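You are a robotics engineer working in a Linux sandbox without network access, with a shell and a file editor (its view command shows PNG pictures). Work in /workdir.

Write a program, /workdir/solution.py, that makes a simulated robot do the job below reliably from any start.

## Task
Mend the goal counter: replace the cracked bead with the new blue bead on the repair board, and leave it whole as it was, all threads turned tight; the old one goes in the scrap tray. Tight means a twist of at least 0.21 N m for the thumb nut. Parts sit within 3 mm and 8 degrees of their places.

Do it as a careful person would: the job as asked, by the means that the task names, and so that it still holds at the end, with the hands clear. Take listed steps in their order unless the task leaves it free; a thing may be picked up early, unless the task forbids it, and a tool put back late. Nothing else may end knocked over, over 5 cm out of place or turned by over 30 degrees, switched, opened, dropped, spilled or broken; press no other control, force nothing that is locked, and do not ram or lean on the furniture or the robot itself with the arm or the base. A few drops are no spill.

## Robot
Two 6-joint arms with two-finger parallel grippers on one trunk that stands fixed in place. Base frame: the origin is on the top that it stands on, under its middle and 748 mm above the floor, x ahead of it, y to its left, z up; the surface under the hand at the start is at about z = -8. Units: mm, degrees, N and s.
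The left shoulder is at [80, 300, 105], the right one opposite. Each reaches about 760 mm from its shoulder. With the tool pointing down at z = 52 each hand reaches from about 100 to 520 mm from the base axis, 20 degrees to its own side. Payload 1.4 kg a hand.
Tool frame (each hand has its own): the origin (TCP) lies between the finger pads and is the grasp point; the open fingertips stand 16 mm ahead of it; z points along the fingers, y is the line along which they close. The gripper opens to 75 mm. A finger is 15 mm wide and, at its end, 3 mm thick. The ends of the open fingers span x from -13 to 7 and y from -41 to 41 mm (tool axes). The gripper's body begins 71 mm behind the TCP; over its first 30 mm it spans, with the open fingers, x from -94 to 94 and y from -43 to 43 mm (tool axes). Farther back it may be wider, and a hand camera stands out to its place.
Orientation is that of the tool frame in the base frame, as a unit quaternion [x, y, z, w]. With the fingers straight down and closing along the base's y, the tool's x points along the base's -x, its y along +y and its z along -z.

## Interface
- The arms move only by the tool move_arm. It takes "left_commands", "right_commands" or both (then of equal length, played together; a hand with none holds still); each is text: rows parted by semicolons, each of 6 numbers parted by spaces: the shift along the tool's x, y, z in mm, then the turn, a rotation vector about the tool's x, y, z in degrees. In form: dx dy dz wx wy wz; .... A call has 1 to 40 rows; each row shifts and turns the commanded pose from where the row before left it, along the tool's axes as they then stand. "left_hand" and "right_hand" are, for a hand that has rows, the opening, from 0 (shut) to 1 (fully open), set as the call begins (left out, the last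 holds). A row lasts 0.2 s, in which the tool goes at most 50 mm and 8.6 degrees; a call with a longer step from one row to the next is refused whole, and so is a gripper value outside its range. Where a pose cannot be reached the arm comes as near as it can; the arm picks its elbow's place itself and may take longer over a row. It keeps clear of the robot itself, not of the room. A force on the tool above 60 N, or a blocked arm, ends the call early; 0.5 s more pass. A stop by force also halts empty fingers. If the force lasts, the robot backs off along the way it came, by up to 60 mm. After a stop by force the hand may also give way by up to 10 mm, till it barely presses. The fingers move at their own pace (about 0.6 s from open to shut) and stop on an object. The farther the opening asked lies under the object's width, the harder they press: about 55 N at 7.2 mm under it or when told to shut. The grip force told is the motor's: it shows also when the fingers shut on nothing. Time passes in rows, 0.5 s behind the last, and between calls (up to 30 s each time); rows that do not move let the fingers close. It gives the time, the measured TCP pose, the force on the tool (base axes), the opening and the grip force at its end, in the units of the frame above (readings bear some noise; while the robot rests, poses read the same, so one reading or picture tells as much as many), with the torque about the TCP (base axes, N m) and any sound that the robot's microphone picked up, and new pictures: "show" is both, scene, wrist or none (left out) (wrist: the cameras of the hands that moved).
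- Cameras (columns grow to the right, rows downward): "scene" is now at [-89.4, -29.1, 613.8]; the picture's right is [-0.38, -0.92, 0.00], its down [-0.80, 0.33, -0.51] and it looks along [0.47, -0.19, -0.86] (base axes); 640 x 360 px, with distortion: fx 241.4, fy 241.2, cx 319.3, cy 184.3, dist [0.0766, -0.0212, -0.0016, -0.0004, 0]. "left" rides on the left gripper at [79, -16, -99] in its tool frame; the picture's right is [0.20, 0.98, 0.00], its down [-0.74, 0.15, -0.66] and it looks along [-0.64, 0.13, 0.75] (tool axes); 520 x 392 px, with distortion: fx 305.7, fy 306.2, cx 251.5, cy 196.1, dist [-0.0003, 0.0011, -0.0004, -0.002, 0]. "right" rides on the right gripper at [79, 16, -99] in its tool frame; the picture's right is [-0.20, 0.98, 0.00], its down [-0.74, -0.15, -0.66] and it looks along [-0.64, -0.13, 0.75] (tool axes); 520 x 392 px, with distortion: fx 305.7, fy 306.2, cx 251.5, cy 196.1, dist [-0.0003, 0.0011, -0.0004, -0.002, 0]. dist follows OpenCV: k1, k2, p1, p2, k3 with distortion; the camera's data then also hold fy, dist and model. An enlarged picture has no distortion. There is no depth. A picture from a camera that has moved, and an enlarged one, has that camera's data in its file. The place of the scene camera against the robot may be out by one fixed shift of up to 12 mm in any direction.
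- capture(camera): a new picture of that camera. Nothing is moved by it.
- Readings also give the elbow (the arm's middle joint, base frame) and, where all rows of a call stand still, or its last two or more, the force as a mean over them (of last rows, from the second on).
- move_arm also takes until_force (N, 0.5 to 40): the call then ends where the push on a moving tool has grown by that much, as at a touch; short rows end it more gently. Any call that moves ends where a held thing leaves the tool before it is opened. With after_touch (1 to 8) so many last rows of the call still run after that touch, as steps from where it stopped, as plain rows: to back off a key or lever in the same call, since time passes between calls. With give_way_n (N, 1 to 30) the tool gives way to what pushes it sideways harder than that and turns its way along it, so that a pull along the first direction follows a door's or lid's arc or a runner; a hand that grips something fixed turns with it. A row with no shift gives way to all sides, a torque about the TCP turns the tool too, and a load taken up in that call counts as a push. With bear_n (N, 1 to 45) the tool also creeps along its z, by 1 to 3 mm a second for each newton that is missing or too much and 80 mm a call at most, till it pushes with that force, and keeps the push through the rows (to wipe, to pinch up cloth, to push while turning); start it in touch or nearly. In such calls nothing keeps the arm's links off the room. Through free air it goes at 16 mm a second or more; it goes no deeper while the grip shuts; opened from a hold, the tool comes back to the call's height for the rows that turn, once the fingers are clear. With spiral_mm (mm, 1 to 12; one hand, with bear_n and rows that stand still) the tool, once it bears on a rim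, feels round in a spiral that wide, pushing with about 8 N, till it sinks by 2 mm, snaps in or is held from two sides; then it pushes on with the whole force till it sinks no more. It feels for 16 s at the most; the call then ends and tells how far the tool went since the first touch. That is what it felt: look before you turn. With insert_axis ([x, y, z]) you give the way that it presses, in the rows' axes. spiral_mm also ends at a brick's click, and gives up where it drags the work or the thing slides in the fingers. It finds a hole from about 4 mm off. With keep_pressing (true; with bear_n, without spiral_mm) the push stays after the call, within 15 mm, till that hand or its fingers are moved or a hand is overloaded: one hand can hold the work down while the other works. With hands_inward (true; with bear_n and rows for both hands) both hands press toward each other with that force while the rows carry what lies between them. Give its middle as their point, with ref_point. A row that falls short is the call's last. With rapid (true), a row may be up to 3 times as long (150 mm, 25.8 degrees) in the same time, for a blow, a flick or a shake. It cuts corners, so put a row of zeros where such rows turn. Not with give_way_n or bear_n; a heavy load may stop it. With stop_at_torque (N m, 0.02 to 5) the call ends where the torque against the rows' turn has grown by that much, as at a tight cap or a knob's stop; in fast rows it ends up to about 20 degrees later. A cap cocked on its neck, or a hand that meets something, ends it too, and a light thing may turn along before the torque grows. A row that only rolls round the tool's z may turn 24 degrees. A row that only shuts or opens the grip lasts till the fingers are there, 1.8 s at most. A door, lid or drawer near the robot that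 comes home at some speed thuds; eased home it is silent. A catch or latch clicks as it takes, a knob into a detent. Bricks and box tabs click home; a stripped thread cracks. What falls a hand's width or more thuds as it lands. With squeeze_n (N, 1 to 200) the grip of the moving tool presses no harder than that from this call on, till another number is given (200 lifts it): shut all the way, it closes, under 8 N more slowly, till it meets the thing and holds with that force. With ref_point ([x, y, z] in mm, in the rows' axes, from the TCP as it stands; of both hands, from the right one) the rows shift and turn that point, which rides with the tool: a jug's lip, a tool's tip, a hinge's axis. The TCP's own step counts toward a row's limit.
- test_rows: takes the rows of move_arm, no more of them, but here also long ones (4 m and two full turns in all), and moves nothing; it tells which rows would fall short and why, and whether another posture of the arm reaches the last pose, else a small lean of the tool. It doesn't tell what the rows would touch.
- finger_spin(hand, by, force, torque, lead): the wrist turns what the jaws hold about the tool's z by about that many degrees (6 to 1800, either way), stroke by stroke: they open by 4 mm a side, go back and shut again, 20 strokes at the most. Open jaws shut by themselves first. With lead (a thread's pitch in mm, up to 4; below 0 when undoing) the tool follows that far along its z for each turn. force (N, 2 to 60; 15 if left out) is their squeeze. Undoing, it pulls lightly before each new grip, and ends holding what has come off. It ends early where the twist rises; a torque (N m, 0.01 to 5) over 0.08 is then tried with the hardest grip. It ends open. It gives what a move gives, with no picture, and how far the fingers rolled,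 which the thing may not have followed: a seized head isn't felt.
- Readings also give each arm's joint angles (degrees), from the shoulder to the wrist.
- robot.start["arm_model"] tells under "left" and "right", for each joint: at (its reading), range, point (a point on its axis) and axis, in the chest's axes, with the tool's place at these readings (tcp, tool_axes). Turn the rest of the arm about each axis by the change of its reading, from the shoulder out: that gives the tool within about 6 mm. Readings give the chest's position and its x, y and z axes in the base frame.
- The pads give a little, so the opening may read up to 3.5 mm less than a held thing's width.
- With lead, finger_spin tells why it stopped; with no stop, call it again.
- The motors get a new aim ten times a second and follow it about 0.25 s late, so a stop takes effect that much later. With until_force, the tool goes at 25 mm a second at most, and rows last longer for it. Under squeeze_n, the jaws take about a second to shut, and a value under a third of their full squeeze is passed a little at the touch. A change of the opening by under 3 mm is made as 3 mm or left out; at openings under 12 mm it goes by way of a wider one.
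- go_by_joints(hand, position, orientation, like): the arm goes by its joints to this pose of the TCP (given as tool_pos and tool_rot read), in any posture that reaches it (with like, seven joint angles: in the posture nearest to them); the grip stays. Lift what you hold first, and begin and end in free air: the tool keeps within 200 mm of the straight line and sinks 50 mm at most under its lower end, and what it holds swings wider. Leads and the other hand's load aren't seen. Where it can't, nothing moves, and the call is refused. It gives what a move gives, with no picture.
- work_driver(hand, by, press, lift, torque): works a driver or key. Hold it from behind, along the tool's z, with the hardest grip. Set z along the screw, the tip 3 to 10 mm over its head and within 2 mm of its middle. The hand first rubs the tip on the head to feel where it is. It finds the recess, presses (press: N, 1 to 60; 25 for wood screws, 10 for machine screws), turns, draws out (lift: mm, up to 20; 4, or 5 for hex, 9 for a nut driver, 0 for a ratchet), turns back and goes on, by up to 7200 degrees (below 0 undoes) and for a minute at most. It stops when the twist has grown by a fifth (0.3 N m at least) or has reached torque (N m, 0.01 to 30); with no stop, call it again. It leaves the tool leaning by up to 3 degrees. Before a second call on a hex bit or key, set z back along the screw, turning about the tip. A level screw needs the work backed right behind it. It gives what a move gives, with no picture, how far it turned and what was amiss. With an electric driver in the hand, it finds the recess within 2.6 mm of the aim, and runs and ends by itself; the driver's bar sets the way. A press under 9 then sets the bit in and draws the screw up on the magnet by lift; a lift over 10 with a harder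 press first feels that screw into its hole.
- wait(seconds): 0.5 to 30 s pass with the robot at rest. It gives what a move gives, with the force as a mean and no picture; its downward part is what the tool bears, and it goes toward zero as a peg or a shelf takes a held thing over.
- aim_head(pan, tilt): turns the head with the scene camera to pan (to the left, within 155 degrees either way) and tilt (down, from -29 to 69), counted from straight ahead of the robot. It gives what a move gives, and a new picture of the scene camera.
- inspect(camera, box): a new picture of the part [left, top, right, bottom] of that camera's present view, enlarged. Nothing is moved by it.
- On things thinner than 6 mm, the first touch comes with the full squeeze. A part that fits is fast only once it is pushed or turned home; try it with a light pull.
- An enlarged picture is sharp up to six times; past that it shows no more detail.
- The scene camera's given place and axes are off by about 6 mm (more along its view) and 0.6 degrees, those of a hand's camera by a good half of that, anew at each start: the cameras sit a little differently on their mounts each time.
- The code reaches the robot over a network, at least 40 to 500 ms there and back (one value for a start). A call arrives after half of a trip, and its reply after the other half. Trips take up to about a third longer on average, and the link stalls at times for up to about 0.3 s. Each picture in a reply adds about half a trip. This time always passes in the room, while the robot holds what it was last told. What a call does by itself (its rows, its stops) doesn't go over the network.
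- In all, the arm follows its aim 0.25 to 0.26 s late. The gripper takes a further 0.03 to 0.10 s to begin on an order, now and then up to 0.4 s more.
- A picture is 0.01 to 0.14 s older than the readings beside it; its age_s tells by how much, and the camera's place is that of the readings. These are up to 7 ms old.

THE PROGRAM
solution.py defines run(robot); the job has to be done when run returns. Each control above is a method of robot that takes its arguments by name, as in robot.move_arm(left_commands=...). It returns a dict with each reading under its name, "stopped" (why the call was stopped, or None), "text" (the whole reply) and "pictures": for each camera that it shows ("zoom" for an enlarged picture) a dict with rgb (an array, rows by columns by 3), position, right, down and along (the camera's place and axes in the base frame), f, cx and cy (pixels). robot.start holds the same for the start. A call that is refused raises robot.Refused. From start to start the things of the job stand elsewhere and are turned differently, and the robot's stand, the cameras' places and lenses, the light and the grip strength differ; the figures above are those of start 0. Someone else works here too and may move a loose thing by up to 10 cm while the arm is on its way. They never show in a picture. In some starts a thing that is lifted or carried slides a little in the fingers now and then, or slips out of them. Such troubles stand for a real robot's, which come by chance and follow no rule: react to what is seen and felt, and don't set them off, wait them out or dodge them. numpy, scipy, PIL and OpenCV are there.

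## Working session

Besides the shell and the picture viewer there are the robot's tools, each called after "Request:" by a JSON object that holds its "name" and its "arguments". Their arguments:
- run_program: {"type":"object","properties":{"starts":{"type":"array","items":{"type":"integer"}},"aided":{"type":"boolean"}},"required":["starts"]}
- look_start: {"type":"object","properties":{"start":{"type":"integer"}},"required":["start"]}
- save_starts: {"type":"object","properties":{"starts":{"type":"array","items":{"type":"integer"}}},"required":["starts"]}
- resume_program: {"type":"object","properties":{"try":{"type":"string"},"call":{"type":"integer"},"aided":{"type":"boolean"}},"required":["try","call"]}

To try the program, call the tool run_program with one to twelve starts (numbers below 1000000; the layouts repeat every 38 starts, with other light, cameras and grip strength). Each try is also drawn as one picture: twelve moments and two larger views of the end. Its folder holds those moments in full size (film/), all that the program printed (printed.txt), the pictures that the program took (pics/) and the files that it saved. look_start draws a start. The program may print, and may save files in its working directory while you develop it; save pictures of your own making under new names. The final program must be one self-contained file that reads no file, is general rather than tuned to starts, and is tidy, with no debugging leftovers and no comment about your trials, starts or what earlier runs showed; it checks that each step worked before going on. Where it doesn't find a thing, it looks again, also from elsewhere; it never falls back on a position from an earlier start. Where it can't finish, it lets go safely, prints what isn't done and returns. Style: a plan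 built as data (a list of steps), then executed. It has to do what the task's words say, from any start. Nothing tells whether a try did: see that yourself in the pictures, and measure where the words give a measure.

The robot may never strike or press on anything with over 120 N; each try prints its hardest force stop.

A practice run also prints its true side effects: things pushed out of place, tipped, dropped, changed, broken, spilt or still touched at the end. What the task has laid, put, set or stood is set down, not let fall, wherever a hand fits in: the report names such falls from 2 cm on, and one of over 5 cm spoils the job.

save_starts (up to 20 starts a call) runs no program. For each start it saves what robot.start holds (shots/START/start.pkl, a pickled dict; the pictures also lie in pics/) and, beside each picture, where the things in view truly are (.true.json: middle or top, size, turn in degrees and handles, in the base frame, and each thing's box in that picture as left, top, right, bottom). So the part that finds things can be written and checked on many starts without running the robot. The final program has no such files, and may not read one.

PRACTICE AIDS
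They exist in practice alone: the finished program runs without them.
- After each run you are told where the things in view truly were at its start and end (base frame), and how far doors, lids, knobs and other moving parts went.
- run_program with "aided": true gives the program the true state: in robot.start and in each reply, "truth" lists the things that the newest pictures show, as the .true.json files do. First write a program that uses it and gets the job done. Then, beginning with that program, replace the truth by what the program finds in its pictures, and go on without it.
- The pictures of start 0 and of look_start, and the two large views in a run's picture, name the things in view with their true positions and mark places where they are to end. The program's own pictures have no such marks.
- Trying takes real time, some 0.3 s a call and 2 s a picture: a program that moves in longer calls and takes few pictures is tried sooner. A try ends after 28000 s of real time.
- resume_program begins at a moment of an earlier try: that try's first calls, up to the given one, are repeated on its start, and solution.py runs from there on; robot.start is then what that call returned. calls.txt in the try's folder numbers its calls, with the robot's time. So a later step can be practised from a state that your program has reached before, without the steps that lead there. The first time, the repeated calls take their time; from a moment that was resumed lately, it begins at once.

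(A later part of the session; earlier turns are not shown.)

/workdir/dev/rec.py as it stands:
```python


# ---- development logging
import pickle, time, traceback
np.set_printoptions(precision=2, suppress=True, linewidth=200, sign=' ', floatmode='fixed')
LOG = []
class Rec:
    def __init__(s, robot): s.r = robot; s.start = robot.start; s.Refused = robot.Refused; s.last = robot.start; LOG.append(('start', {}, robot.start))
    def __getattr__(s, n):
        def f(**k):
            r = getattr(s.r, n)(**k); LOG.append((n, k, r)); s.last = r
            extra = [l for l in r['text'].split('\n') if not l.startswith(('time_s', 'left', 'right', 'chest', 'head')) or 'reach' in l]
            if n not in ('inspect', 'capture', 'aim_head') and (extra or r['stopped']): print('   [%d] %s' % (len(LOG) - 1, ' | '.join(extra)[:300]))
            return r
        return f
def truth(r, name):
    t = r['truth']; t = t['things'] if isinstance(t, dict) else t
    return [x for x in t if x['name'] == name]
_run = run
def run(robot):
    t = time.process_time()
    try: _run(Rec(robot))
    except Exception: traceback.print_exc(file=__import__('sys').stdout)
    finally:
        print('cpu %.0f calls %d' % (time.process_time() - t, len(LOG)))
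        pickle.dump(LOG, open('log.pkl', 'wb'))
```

```bash
cd /workdir && ls -la . src dev && wc -l src/*.py dev/*.py && cat mk.sh && cat src/a_geom.py src/b_vision.py
```

```text
.:
total 96
drwxr-xr-x  9 agent agent  4096 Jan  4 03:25 .
drwxr-xr-x 22 root  root   4096 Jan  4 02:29 ..
drwxr-xr-x  2 agent agent  4096 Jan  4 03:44 __pycache__
drwxr-xr-x  2 agent agent  4096 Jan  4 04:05 dev
-rwxr-xr-x  1 agent agent   229 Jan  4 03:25 mk.sh
-rw-r--r--  1 agent agent   760 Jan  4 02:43 mont.py
drwxr-xr-x  2 agent agent  4096 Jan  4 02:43 pics
-rw-r--r--  1 agent agent   845 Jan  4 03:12 plot.py
drwxr-xr-x 17 agent agent  4096 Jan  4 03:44 runs
drwxr-xr-x 60 agent agent  4096 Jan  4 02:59 shots
-rw-r--r--  1 agent agent 30890 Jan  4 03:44 solution.py
drwxr-xr-x  2 agent agent  4096 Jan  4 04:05 src
drwxr-xr-x  3 agent agent  4096 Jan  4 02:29 start0
-rw-r--r--  1 agent agent  1885 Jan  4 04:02 t.py
-rw-r--r--  1 agent agent  1977 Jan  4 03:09 t2.py
-rw-r--r--  1 agent agent  1026 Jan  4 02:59 tab.py
-rw-r--r--  1 agent agent   559 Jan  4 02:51 txt.py

dev:
total 5956
drwxr-xr-x 2 agent agent    4096 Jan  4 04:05 .
drwxr-xr-x 9 agent agent    4096 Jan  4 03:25 ..
-rw-r--r-- 1 agent agent    2229 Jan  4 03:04 arm1.py
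-rw-r--r-- 1 agent agent    2331 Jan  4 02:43 base.py
-rw-r--r-- 1 agent agent    3426 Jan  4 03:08 cad.py
-rw-r--r-- 1 agent agent    1325 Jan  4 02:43 e1.py
-rw-r--r-- 1 agent agent    1218 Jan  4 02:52 e2.py
-rw-r--r-- 1 agent agent    1658 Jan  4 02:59 e3.py
-rw-r--r-- 1 agent agent    1357 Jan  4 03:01 e4.py
-rw-r--r-- 1 agent agent    1505 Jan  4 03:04 e5.py
-rw-r--r-- 1 agent agent     592 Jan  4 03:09 e6.py
-rw-r--r-- 1 agent agent    1292 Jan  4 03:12 e7.py
-rw-r--r-- 1 agent agent 5999393 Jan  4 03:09 err.pkl
-rw-r--r-- 1 agent agent    2793 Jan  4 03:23 fingerfit.py
-rw-r--r-- 1 agent agent    3162 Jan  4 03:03 fit9.pkl
-rw-r--r-- 1 agent agent    2675 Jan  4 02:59 kin.py
-rw-r--r-- 1 agent agent    3237 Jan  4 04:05 mock.py
-rw-r--r-- 1 agent agent    1189 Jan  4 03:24 rec.py
-rw-r--r-- 1 agent agent     569 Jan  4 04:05 sub.py
-rw-r--r-- 1 agent agent    1607 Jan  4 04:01 tools.py
-rw-r--r-- 1 agent agent    7086 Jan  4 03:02 vis0.py
-rw-r--r-- 1 agent agent    1551 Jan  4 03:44 x0.py
-rw-r--r-- 1 agent agent    3217 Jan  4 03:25 x1.py
-rw-r--r-- 1 agent agent    1941 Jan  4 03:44 x2.py

src:
total 92
drwxr-xr-x 2 agent agent  4096 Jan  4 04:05 .
drwxr-xr-x 9 agent agent  4096 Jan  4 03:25 ..
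-rw-r--r-- 1 agent agent  2881 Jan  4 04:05 a_geom.py
-rw-r--r-- 1 agent agent 11329 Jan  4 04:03 b_vision.py
-rw-r--r-- 1 agent agent  2668 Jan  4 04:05 c_models.py
-rw-r--r-- 1 agent agent  6809 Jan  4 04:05 d_arm.py
-rw-r--r-- 1 agent agent  6925 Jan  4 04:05 e_hand.py
-rw-r--r-- 1 agent agent 12415 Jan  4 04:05 f_bench.py
-rw-r--r-- 1 agent agent  3845 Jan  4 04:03 g_planner.py
-rw-r--r-- 1 agent agent 20591 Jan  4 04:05 h_job.py
-rw-r--r-- 1 agent agent  2171 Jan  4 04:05 i_plan.py
   116 src/a_geom.py
   220 src/b_vision.py
    50 src/c_models.py
   135 src/d_arm.py
   138 src/e_hand.py
   233 src/f_bench.py
    69 src/g_planner.py
   441 src/h_job.py
    53 src/i_plan.py
    38 dev/arm1.py
    45 dev/base.py
    51 dev/cad.py
    28 dev/e1.py
    25 dev/e2.py
    26 dev/e3.py
    22 dev/e4.py
    29 dev/e5.py
    15 dev/e6.py
    25 dev/e7.py
    49 dev/fingerfit.py
    51 dev/kin.py
    46 dev/mock.py
    26 dev/rec.py
    12 dev/sub.py
    34 dev/tools.py
   118 dev/vis0.py
    26 dev/x0.py
    49 dev/x1.py
    37 dev/x2.py
  2207 total
#!/bin/bash
# mk.sh [experiment]: development build
cd /workdir
if [ -n "$1" ]; then cat src/[a-e]_*.py "$@" dev/rec.py > solution.py; else cat src/*.py dev/rec.py dev/hooks.py > solution.py; fi
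python3 -m py_compile solution.py
"""Mend the goal counter: swap its cracked bead for the new one and close it up again.

Everything is measured in the board frame: the origin lies on the board under the
rod, y points from the rod to the post, z up. Lengths are mm, angles degrees.
"""
from collections import namedtuple
from copy import copy
from itertools import islice, product

import cv2
import numpy as np
from scipy.spatial import ConvexHull
from scipy.spatial.transform import Rotation


class Trouble(Exception):
    """A step did not work out."""


# ---------------------------------------------------------------- geometry

def turn(vector):
    return Rotation.from_rotvec(np.radians(vector)).as_matrix()


def turn_of(R):
    return np.degrees(Rotation.from_matrix(R).as_rotvec())


def pose(R=np.eye(3), p=(0, 0, 0)):
    T = np.eye(4)
    T[:3, :3], T[:3, 3] = R, p
    return T


def shift(x=0.0, y=0.0, z=0.0):
    return pose(p=(x, y, z))


def spin(yaw, about=(0, 0, 0)):
    """A turn round the vertical through a point."""
    R = turn([0, 0, yaw])
    return pose(R, about - R @ about)


def step(x):
    """The pose of a shift and a rotation vector."""
    return pose(turn(x[3:]), x[:3])


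def step_of(T):
    return np.r_[T[:3, 3], turn_of(T[:3, :3])]


def inv(T):
    return pose(T[:3, :3].T, -T[:3, :3].T @ T[:3, 3])


def apply(T, points):
    return np.asarray(points, float) @ T[:3, :3].T + T[:3, 3]


def carry_steps(T):
    """Maps a small step in the frame T to the same motion in the frame that T is given in."""
    R = T[:3, :3]
    return np.block([[R, np.radians(np.cross(T[:3, 3], R.T).T)], [np.zeros((3, 3)), R]])


def blend(A, B, t):
    R = A[:3, :3] @ turn(t * turn_of(A[:3, :3].T @ B[:3, :3]))
    return pose(R, A[:3, 3] + t * (B[:3, 3] - A[:3, 3]))


def unit(v):
    return v / (np.linalg.norm(v, axis=-1, keepdims=True) + 1e-12)


def bearing(v):
    return np.degrees(np.arctan2(v[1], v[0]))


def wrap(angle, period=360):
    return (angle + period / 2) % period - period / 2


def lean_of(T):
    return np.degrees(np.arccos(np.clip(T[2, 2], -1, 1)))


def attitude(yaw, tilt):
    """Fingers down, tipped forward by tilt toward the bearing yaw; they close level."""
    return turn([0, 0, yaw]) @ turn([0, 180 - tilt, 0])


def yaw_tilt(T):
    yaw = wrap(bearing(T[:3, 1]) - 90)
    ahead = turn([0, 0, -yaw]) @ T[:3, 2]
    return yaw, np.degrees(np.arctan2(ahead[0], -ahead[2]))


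def block(xs, ys, zs):
    return np.array(list(product(xs, ys, zs)), float)


def segment_gap(point, a, b):
    t = np.clip((point - a) @ (b - a) / ((b - a) @ (b - a)), 0, 1)
    return np.linalg.norm(a + t * (b - a) - point)


def eased(length):
    """Shares of a way of so many full steps, with a soft start and end."""
    n = int(length) + 3
    speed = np.minimum(np.minimum(np.arange(n) + 0.7, n - 0.3 - np.arange(n)), 2.7)
    return np.cumsum(speed) / speed.sum()


# ---------------------------------------------------------------- fitting shapes to pictures

class Shape:
    """Points on a thing's edges, and the convex solids that can hide them."""

    def __init__(self):
        self.points, self.tangents, self.walls, self.solids = [], [], [], []

    def solid(self, corners):
        self.solids.append(np.unique(ConvexHull(corners).equations.round(4), axis=0))
        return self

    def line(self, a, b, n):
        a, b = np.array(a, float), np.array(b, float)
        self.points.append(a + np.outer((np.arange(n) + 1) / (n + 1), b - a))
        self.tangents.append(np.tile(unit(b - a), (n, 1)))
        return self

    def box(self, xs, ys, zs, n=(14, 18, 5)):
        for i, j in product((0, 1), repeat=2):
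            self.line((xs[0], ys[i], zs[j]), (xs[1], ys[i], zs[j]), n[0])
            self.line((xs[i], ys[0], zs[j]), (xs[i], ys[1], zs[j]), n[1])
            self.line((xs[i], ys[j], zs[0]), (xs[i], ys[j], zs[1]), n[2])
        return self.solid(block(xs, ys, zs))

    def ring(self, r, z, at=(0, 0), n=36):
        a = np.arange(n) * 2 * np.pi / n
        self.points.append(np.c_[at[0] + r * np.cos(a), at[1] + r * np.sin(a), 0 * a + z])
        self.tangents.append(np.c_[-np.sin(a), np.cos(a), 0 * a])
        return self

    def lathe(self, profile, at=(0, 0), n=36, m=5):
        """An upright round solid, from (radius, height) pairs."""
        for r, z in profile:
            self.ring(r, z, at, n)
        for (r0, z0), (r1, z1) in zip(profile, profile[1:]):
            if r0 == r1:
                self.walls.append((np.array(at, float), r0, np.linspace(z0, z1, m + 2)[1:-1]))
        return self.solid(np.vstack(self.points[-len(profile):]))

    def add(self, other, scale=1.0, T=np.eye(4)):
        """Take in another shape, which stands upright at T."""
        R, p = T[:3, :3], T[:3, 3]
        self.points += [apply(T, scale * points) for points in other.points]
        self.tangents += [tangents @ R.T for tangents in other.tangents]
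        self.walls += [(scale * R[:2, :2] @ at + p[:2], scale * r, scale * z + p[2]) for at, r, z in other.walls]
        self.solids += [faces * [1, 1, 1, scale] @ inv(T) for faces in other.solids]
        return self

    def edges(self, eye):
        points, tangents = list(self.points), list(self.tangents)
        for at, r, z in self.walls:
            d = eye[:2] - at
            for sign in (1, -1):
                a = np.arctan2(d[1], d[0]) + sign * np.arccos(min(1, r / np.hypot(*d)))
                points.append(np.c_[np.tile(at + [r * np.cos(a), r * np.sin(a)], (len(z), 1)), z])
                tangents.append(np.tile([0, 0, 1.0], (len(z), 1)))
        return np.vstack(points), np.vstack(tangents)

    def hides(self, eye, points, grow=-0.08):
        hidden = np.zeros(len(points), bool)
        for faces in self.solids:
            slope = (points - eye) @ faces[:, :3].T
            cut = (grow - faces[:, :3] @ eye - faces[:, 3]) / np.where(abs(slope) < 1e-9, 1e-9, slope)
            hidden |= np.where(slope < 0, cut, 0).max(1) < np.where(slope >= 0, cut, 1).min(1)
        return hidden


Fit = namedtuple("Fit", "T ways weight quality count")


class View:
    """An undistorted picture. Poses of things are given in the camera's frame."""

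    def __init__(self, picture):
        self.f = np.array([picture["f"], picture.get("fy", picture["f"])])
        self.c = np.array([picture["cx"], picture["cy"]]) - 0.5
        axes = np.c_[picture["right"], picture["down"], picture["along"]]
        self.T = pose(turn(turn_of(axes)), picture["position"])
        self.rgb = np.ascontiguousarray(picture["rgb"])
        self.size = np.array(self.rgb.shape[1::-1])
        if "dist" in picture:
            K = np.array([[self.f[0], 0, self.c[0]], [0, self.f[1], self.c[1]], [0, 0, 1]])
            maps = cv2.initUndistortRectifyMap(K, np.array(picture["dist"], float), None, K,
                                               self.rgb.shape[1::-1], cv2.CV_32FC1)
            self.rgb = cv2.remap(self.rgb, *maps, cv2.INTER_CUBIC, borderMode=cv2.BORDER_REPLICATE)
        self.image = cv2.GaussianBlur(20 * np.sqrt(self.rgb.astype(np.float32) + 20), (0, 0), 0.8)
        gx, gy = (cv2.Scharr(self.image, -1, *order, scale=1 / 32) for order in ((1, 0), (0, 1)))
        xx, yy, xy = (cv2.GaussianBlur(v.sum(2), (0, 0), 1.0) for v in (gx * gx, gy * gy, gx * gy))
        self.grain = cv2.GaussianBlur(np.dstack([xx - yy, 2 * xy]) / (xx + yy + 40)[..., None], (0, 0), 1.0)
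        self.screens = []

    def pixels(self, points):
        return self.c + self.f * points[..., :2] / np.maximum(points[..., 2:], 1)

    def ray(self, uv):
        return np.r_[(uv - self.c) / self.f, 1]

    def inside(self, uv, margin=3):
        return ((uv > margin) & (uv < self.size - 1 - margin)).all(-1)

    def frame(self, points, least):
        """A box of the picture's own shape round the points, and at least that share of it."""
        uv = self.pixels(points).clip(0, self.size)
        half = self.size / 2 * np.clip((np.ptp(uv, axis=0) / self.size).max() + 0.04, least, 1)
        middle = np.clip((uv.min(0) + uv.max(0)) / 2, half, self.size - half)
        return [int(round(v)) for v in (*(middle - half), *(middle + half))]

    def behind(self, shape, T, grow):
        """The same view, with one more thing that hides others."""
        view = copy(self)
        view.screens = self.screens + [(shape, T, grow)]
        return view

    def shows(self, points, margin=3):
        """Which points lie in the picture, with none of the screens (shape, pose, growth) before them."""
        ok = (points[:, 2] > 20) & self.inside(self.pixels(points), margin)
        for shape, T, grow in self.screens:
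            ok[ok] = ~shape.hides(inv(T)[:3, 3], apply(inv(T), points[ok]), grow)
        return ok

    def outline(self, shape, T, margin=3):
        """The visible edge points: pixels, normals, and how a step of the shape moves the pixels."""
        eye, R = inv(T)[:3, 3], T[:3, :3]
        points, tangents = shape.edges(eye)
        ok = self.shows(apply(T, points), margin)
        ok[ok] = ~shape.hides(eye, points[ok])
        points, seen = points[ok], apply(T, points[ok])
        slope = (R[None, :2] - (seen[:, :2] / seen[:, 2:])[:, :, None] * R[2]) * (self.f / seen[:, 2:])[:, :, None]
        along = unit(np.einsum("nij,nj->ni", slope, tangents[ok]))
        motion = np.concatenate([slope, np.radians(np.cross(points[:, None], slope))], axis=2)
        return self.pixels(seen), np.c_[-along[:, 1], along[:, 0]], motion

    def votes(self, uv, normals, reach):
        """How well the picture's grain follows the edges, for every shift within reach."""
        straight, slanted = (np.pad(self.grain[..., i], 2 * reach) for i in (0, 1))
        total = np.zeros((2 * reach + 1,) * 2, np.float32)
        ok = self.inside(uv, 1 - reach)
        for (u, v), (a, b) in zip(np.rint(uv[ok]).astype(int) + reach, normals[ok].astype(np.float32)):
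            window = np.s_[v:v + 2 * reach + 1, u:u + 2 * reach + 1]
            total += (a * a - b * b) * straight[window] + 2 * a * b * slanted[window]
        return total

    def seek(self, uv, normals, reach):
        """The distance to the likeliest edge along each normal, and that edge's clearness."""
        steps = np.arange(-int(reach) - 3, int(reach) + 4, dtype=np.float32)
        profile = 0
        for side in range(-2, 3):
            grid = (uv + side * normals[:, ::-1] * [1, -1])[:, None] + steps[:, None] * normals[:, None]
            profile = profile + cv2.remap(self.image, grid.astype(np.float32), None, cv2.INTER_LINEAR,
                                          borderMode=cv2.BORDER_REPLICATE) / 5
        slope = np.linalg.norm(profile[:, 2:] - profile[:, :-2], axis=2) / 2
        a, b, c = slope[:, :-2], slope[:, 1:-1], slope[:, 2:]
        at = steps[2:-2] + (0.5 * (a - c) / np.minimum(a - 2 * b + c, -1e-3)).clip(-0.5, 0.5)
        clear = ((b >= a) & (b > c) & (b > 1.5)) * b * b / (b * b + 36)
        best = np.arange(len(uv)), (clear * np.exp(-(at / reach) ** 2)).argmax(1)
        return at[best], clear[best]

    def search(self, shape, T, slack):
        """Slide the outline over the picture; gives the best score and the amounts of slack it takes."""
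        motion = self.outline(shape, T, -40)[2]
        if len(motion) < 8:
            return 0.0, np.zeros(slack.shape[1])
        spread = motion.mean(0) @ slack
        solve = spread.T @ np.linalg.inv(spread @ spread.T + np.eye(2))
        reach = int(np.clip(3.5 * np.linalg.norm(spread, 2), 4, 90))
        uv, normals, _ = self.outline(shape, T, -reach)
        grid = np.dstack(np.meshgrid(*[np.arange(-reach, reach + 1)] * 2)) @ solve.T
        score = self.votes(uv, normals, reach) / (1 + ((grid ** 2).sum(2) / 25) ** 2)
        return score.max(), grid[np.unravel_index(score.argmax(), score.shape)]

    def fit(self, shape, T0, slack, ways=None):
        """Fit a shape near T0. The columns of slack are the steps by which it may well be off."""
        if ways is None:
            ways = self.search(shape, T0, slack)[1]
        prior = np.eye(len(ways))
        for reach in (7, 5, 4, 3, 2, 1.5, 1.5):
            uv, normals, motion = self.outline(shape, T0 @ step(slack @ ways))
            if len(uv) < 8:
                return Fit(T0, 0 * ways, 0 * prior, 0.0, 0)
            gap, clear = self.seek(uv, normals, reach)
            J, change = np.einsum("ni,nij->nj", normals, motion) @ slack, 0 * ways
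            for _ in range(4):
                agree = clear / (1 + ((gap - J @ change) / (0.35 * reach)) ** 2) ** 2
                weight = J.T @ (J * agree[:, None])
                change = np.linalg.solve(weight + prior, J.T @ (agree * gap) - ways)
            ways = ways + change
        return Fit(T0 @ step(slack @ ways), ways, weight, agree.mean(), len(uv))

    def fit_best(self, shape, guesses, slack, keep=3):
        """Search from many guesses, each a pose and amounts of slack; fit the likeliest and give the best."""
        found = [(self.search(shape, T @ step(slack @ ways), slack), T, ways) for T, ways in guesses]
        found.sort(key=lambda item: -item[0][0])
        return max((self.fit(shape, T, slack, ways + more) for (_, more), T, ways in found[:keep]),
                   key=lambda fit: fit.quality)

    def fit_widely(self, shape, T, slack, tries=24):
        spread = np.random.default_rng(0).normal(size=(tries, slack.shape[1])) * np.linspace(0, 1.6, tries)[:, None] ** 0.5
        return self.fit_best(shape, [(T, ways) for ways in spread], slack)

    def colours(self, points):
        uv = self.pixels(points).reshape(-1, points.shape[-2], 2).astype(np.float32)
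        return cv2.remap(self.rgb, uv, None, cv2.INTER_LINEAR).reshape(points.shape).astype(float)


def blueness(rgb):
    rgb = rgb.astype(np.float32)
    return (rgb[..., 2] - np.maximum(rgb[..., 0], rgb[..., 1])) / (rgb[..., 2] + 30)


def redness(rgb):
    return (rgb[..., 0] - 2 * rgb[..., 1]) / (rgb[..., 0] + 20)


def peaks(score, apart, least):
    """The (column, row) of a map's local maxima, best first."""
    rows, columns = np.nonzero((score >= cv2.dilate(score, np.ones((apart, apart)))) & (score > least))
    return np.c_[columns, rows][np.argsort(-score[rows, columns])]
```

```bash
cd /workdir && cat src/c_models.py src/d_arm.py
```

```text
# ---------------------------------------------------------------- what the things look like
# Sizes are nominal: all but the tray's and the gripper's are multiplied by the scale that is seen.

STACK_FOOT, ROD_TOP, NUT_SEAT, STUD_TOP, PIN_Y, PITCH = 22.0, 130.0, 143.85, 158.0, 29.0, 1.0
TRAY_FLOOR = 4.0
FULL_OPENING = 75.0
FINGER_CORNER = np.array([6.0, 0.0, 14.4])

# A part's origin is the foot of its bore. It is pinched at y = middle, with the fingers' corner pinch high.
Kind = namedtuple("Kind", "shape height width middle pinch squeeze")
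BEAD = Kind(Shape().lathe([(10.4, 0), (13, 2.5), (13, 11.5), (10.4, 14)]).ring(5.75, 14, n=24),
            14, 26, 0, 2.8, 25)
BUMPER = Kind(Shape().lathe([(10.8, 0.3), (10.8, 8.7)]).ring(5.75, 9, n=24), 9, 22, 0, 2.0, 15)
BRACKET = Kind(Shape().box((-19.8, 19.8), (-17.7, 36.7), (0, 13.85)).ring(3.5, 13.85, n=12)
               .ring(3.5, 13.85, (0, PIN_Y), n=12), 14, 40, 9.5, 3.0, 35)
NUT = Kind(Shape().lathe([(7.6, 0), (7.6, 4.3)], m=2).lathe([(15, 4.3), (15, 12.95)], n=48).ring(3.3, 12.95, n=16),
           13, 30, 0, 3.8, 35)

NEST = Shape().box((-37.8, 37.8), (-35.6, 51.8), (0, 20))
FRAME = (Shape().box((-20.3, 20.3), (-18.5, 33), (0, 22.2)).box((-11.5, 11.5), (24, 33.75), (22.2, ROD_TOP), (8, 4, 36))
         .lathe([(5, STACK_FOOT), (5, ROD_TOP)], n=16, m=40).lathe([(3, ROD_TOP), (3, STUD_TOP - 1)], n=12, m=16)
         .lathe([(3, ROD_TOP), (3, 140)], (0, PIN_Y), n=12, m=6))
PEGS = Shape()
for peg in product((-100, -170), (-70, 0, 70)):
    PEGS.lathe([(4, 0), (4, 10.5)], peg, n=8, m=3)
BOARD = Shape().box((-230, 230), (-150, 150), (-9, 0), (40, 26, 0))
TRAY = Shape().box((-48, 48), (-48, 48), (0, 20.5), (20, 20, 0))


def finger_outline(width):
    shape = Shape()
    for side in (1, -1):
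        far = [(5.8, 0, 14.4), (-5.05, 0, 14.4), (-17.9, 0.1, 0.5), (-54.6, 2.6, -40)]
        near = [(5.8, 0, 14.4), (5.8, 2.83, 14.4), (6.1, 7.48, -12.75), (6, 24, -52)]
        for corners, counts in ((far, (6, 8, 24)), (near, (2, 16, 20))):
            corners = [(x, side * (width / 2 + y), z) for x, y, z in corners]
            for a, b, n in zip(corners, corners[1:], counts):
                shape.line(a, b, n)
    return shape


def gripper(width):
    """The fingers, the gripper's body and the wrist as solids in the tool frame."""
    shape = Shape().solid(block((-94, 8), (-48, 48), (-70, -260)))
    cuts = [(14.4, -5, 3), (0.5, -18, 5.5), (-13, -30, 7.5), (-52, -66, 24), (-70, -82, 24)]
    for side, run in product((1, -1), (cuts[:3], cuts[2:])):
        shape.solid([(x, side * (width / 2 + y), z) for z, far, thick in run for x in (far, 6) for y in (0, thick)])
    return shape


# ---------------------------------------------------------------- the arm

class Chain:
    """The arm's kinematics, by the joint readings."""

    JOINTS = [0, 1, 3, 4, 5, 6]

    def __init__(self, start, side):
        model = start["arm_model"][side]
        chest = pose(np.array(start["chest axes"], float).T, start["chest position"])
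        at, self.limits, points, axes = (np.array(model[key], float)[self.JOINTS]
                                         for key in ("at", "range", "point", "axis"))
        self.zero, self.points, self.axes = at, apply(chest, points), unit(axes @ chest[:3, :3].T)
        self.end = chest @ pose(turn(turn_of(np.array(model["tool_axes"]).T)), model["tcp"])

    def links(self, q):
        """The tool's pose, and a point on each joint's axis with that axis."""
        R, p, points, axes = np.eye(3), np.zeros(3), [], []
        for point, axis, bend in zip(self.points, self.axes, turn(self.axes * (q - self.zero)[:, None])):
            points.append(R @ point + p)
            axes.append(R @ axis)
            R = R @ bend
            p = points[-1] - R @ point
        return pose(R, p) @ self.end, np.array(points), np.array(axes)

    def forward(self, q):
        return self.links(q)[0]

    def jacobian(self, q):
        """The tool's pose, and its step along its own axes for a degree of each joint."""
        T, points, axes = self.links(q)
        return T, np.vstack([(np.radians(np.cross(axes, T[:3, 3] - points)) @ T[:3, :3]).T, (axes @ T[:3, :3]).T])

    def spare(self, q):
        return min((q - self.limits[:, 0]).min(), (self.limits[:, 1] - q).min())

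    def inverse(self, goal, q):
        weights = np.array([1, 1, 1, 3, 3, 3])
        for _ in range(25):
            T, J = self.jacobian(q)
            gap, J = weights * step_of(inv(T) @ goal), weights[:, None] * J
            if abs(gap).max() < 0.01:
                return q
            change = np.linalg.solve(J.T @ J + 1e-3 * np.eye(6), J.T @ gap)
            q = q + change * min(1, 25 / abs(change).max())
        return None


class Arm:
    """A soft arm with sticky joints: each joint is aimed past its goal by its sag and its friction."""

    BACKLASH = np.array([0.15, 0.02, 0.02, 0.02, 0.07, 0.03])

    def __init__(self, robot, side):
        self.robot, self.side, self.chain = robot, side, Chain(robot.start, side)
        self.take(robot.start)
        self.aim = pose(attitude(*5 * np.round(np.array(yaw_tilt(self.read_pose)) / 5)), self.read_pose[:3, 3])
        self.drag = np.c_[np.zeros(6), [0.5, 0.9, 1.0, 0.8, 0.7, 0.7]]
        self.drag_doubt = np.tile(np.diag([0.7, 0.2]) ** 2, (6, 1, 1))
        self.lag = np.zeros(6)
        self.full_view = View(robot.start["pictures"][side])
        self.told_mount = inv(self.read_pose) @ self.full_view.T

    def read(self, name):
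        return np.array(self.reply[self.side + "_" + name], float)

    def take(self, reply):
        """Keep a reply; the rounded joint readings are sharpened by the tool's pose."""
        self.reply = reply
        self.width = float(self.read("width"))
        self.read_pose = pose(Rotation.from_quat(self.read("tool_rot")).as_matrix(), self.read("tool_pos"))
        q = self.read("joint angles")[Chain.JOINTS]
        T, J = self.chain.jacobian(q)
        self.q = q + np.linalg.solve(J.T @ J + 0.5 * np.eye(6), J.T @ step_of(inv(T) @ self.read_pose))

    def send(self, aims, rest, opening=None, fingers_first=False, **options):
        """Command joint aims, one a row, then rest for some rows."""
        rows = [np.zeros(6)] * 3 * fingers_first
        for goal in map(self.chain.forward, aims):
            whole, origin = step_of(inv(self.aim) @ goal), self.aim
            n = int(max(np.linalg.norm(whole[:3]) / 48, np.linalg.norm(whole[3:]) / 8.4)) + 1
            for i in range(n):
                last, self.aim = self.aim, blend(origin, goal, (i + 1) / n)
                rows.append(step_of(inv(last) @ self.aim))
        rows += [np.zeros(6)] * rest
        if opening is not None:
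            options[self.side + "_hand"] = float(np.clip(opening / FULL_OPENING, 0, 1))
        for i in range(0, len(rows), 40):
            options[self.side + "_commands"] = "; ".join(" ".join("%.4f" % v for v in row) for row in rows[i:i + 40])
            self.take(self.robot.move_arm(**options))
            if self.reply["stopped"] or "out of reach" in self.reply["text"]:
                reason = self.reply["stopped"] or "out of reach"
                self.take(self.robot.wait(seconds=1))
                self.aim = self.chain.forward(self.q + self.drag[:, 0])
                self.drag_doubt[:, 0, 0] = 1.0
                raise Trouble("the arm stopped: %s" % reason)

    def grip(self, opening, **options):
        """Move the fingers while the joints go slack."""
        self.send([self.q + self.drag[:, 0]], 5, opening, **options)

    def follow(self, path, free=True, rest=4, **options):
        """Go through joint readings. Where the tool ends in free air, the miss teaches the drag."""
        path = np.array(path)
        steps = np.diff(np.vstack([self.q, path]), axis=0)
        ways = np.sign(steps) * (abs(steps).sum(0) > 0.04)
        aims = path + self.drag[:, 0] + self.drag[:, 1] * ways
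        self.send(aims, rest, **options)
        self.drag_doubt += np.diag([1, 0.3]) * 0.0005 * (1 + abs(steps).sum())
        last_run = (abs(steps) * np.cumprod((ways == ways[-1])[::-1], axis=0)[::-1]).sum(0)
        last_run = np.maximum(abs(ways[-1]) * last_run + ways[-1] * (self.q - path[-1]), 0)
        self.lag = np.clip(self.lag + ways[-1] * last_run, -self.BACKLASH, self.BACKLASH)
        for j in np.flatnonzero(free * (last_run > 0.12)):
            h, doubt = np.array([1, ways[-1, j]]), self.drag_doubt[j]
            gain = doubt @ h / (h @ doubt @ h + 0.12 ** 2)
            self.drag[j] += gain * (aims[-1, j] - self.q[j] - h @ self.drag[j])
            doubt -= np.outer(gain, h @ doubt)
        self.drag[:, 1] = self.drag[:, 1].clip(0.2, 1.6)

    def rise(self):
        """Lift the hand straight up, tipping it outward as the wrist demands, and draw it in."""
        start, foot = self.read_pose, self.chain.points[0]
        out = bearing(start[:3, 3] - foot)
        lifted = pose(turn(turn([0, 0, out]) @ [0, -30, 0]) @ start[:3, :3], (*start[:2, 3], 245))
        drawn_in = pose(attitude(out, 40), (*(foot + turn([0, 0, out]) @ [260, 0, 0])[:2], 290))
        path = [self.q]
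        for a, b in ((start, lifted), (lifted, drawn_in)):
            for t in eased(7):
                q = self.chain.inverse(blend(a, b, t), path[-1])
                if q is None:
                    raise Trouble("the arm can't rise")
                path.append(q.clip(*(self.chain.limits + [2.5, -2.5]).T))
        self.follow(path[1:])
```

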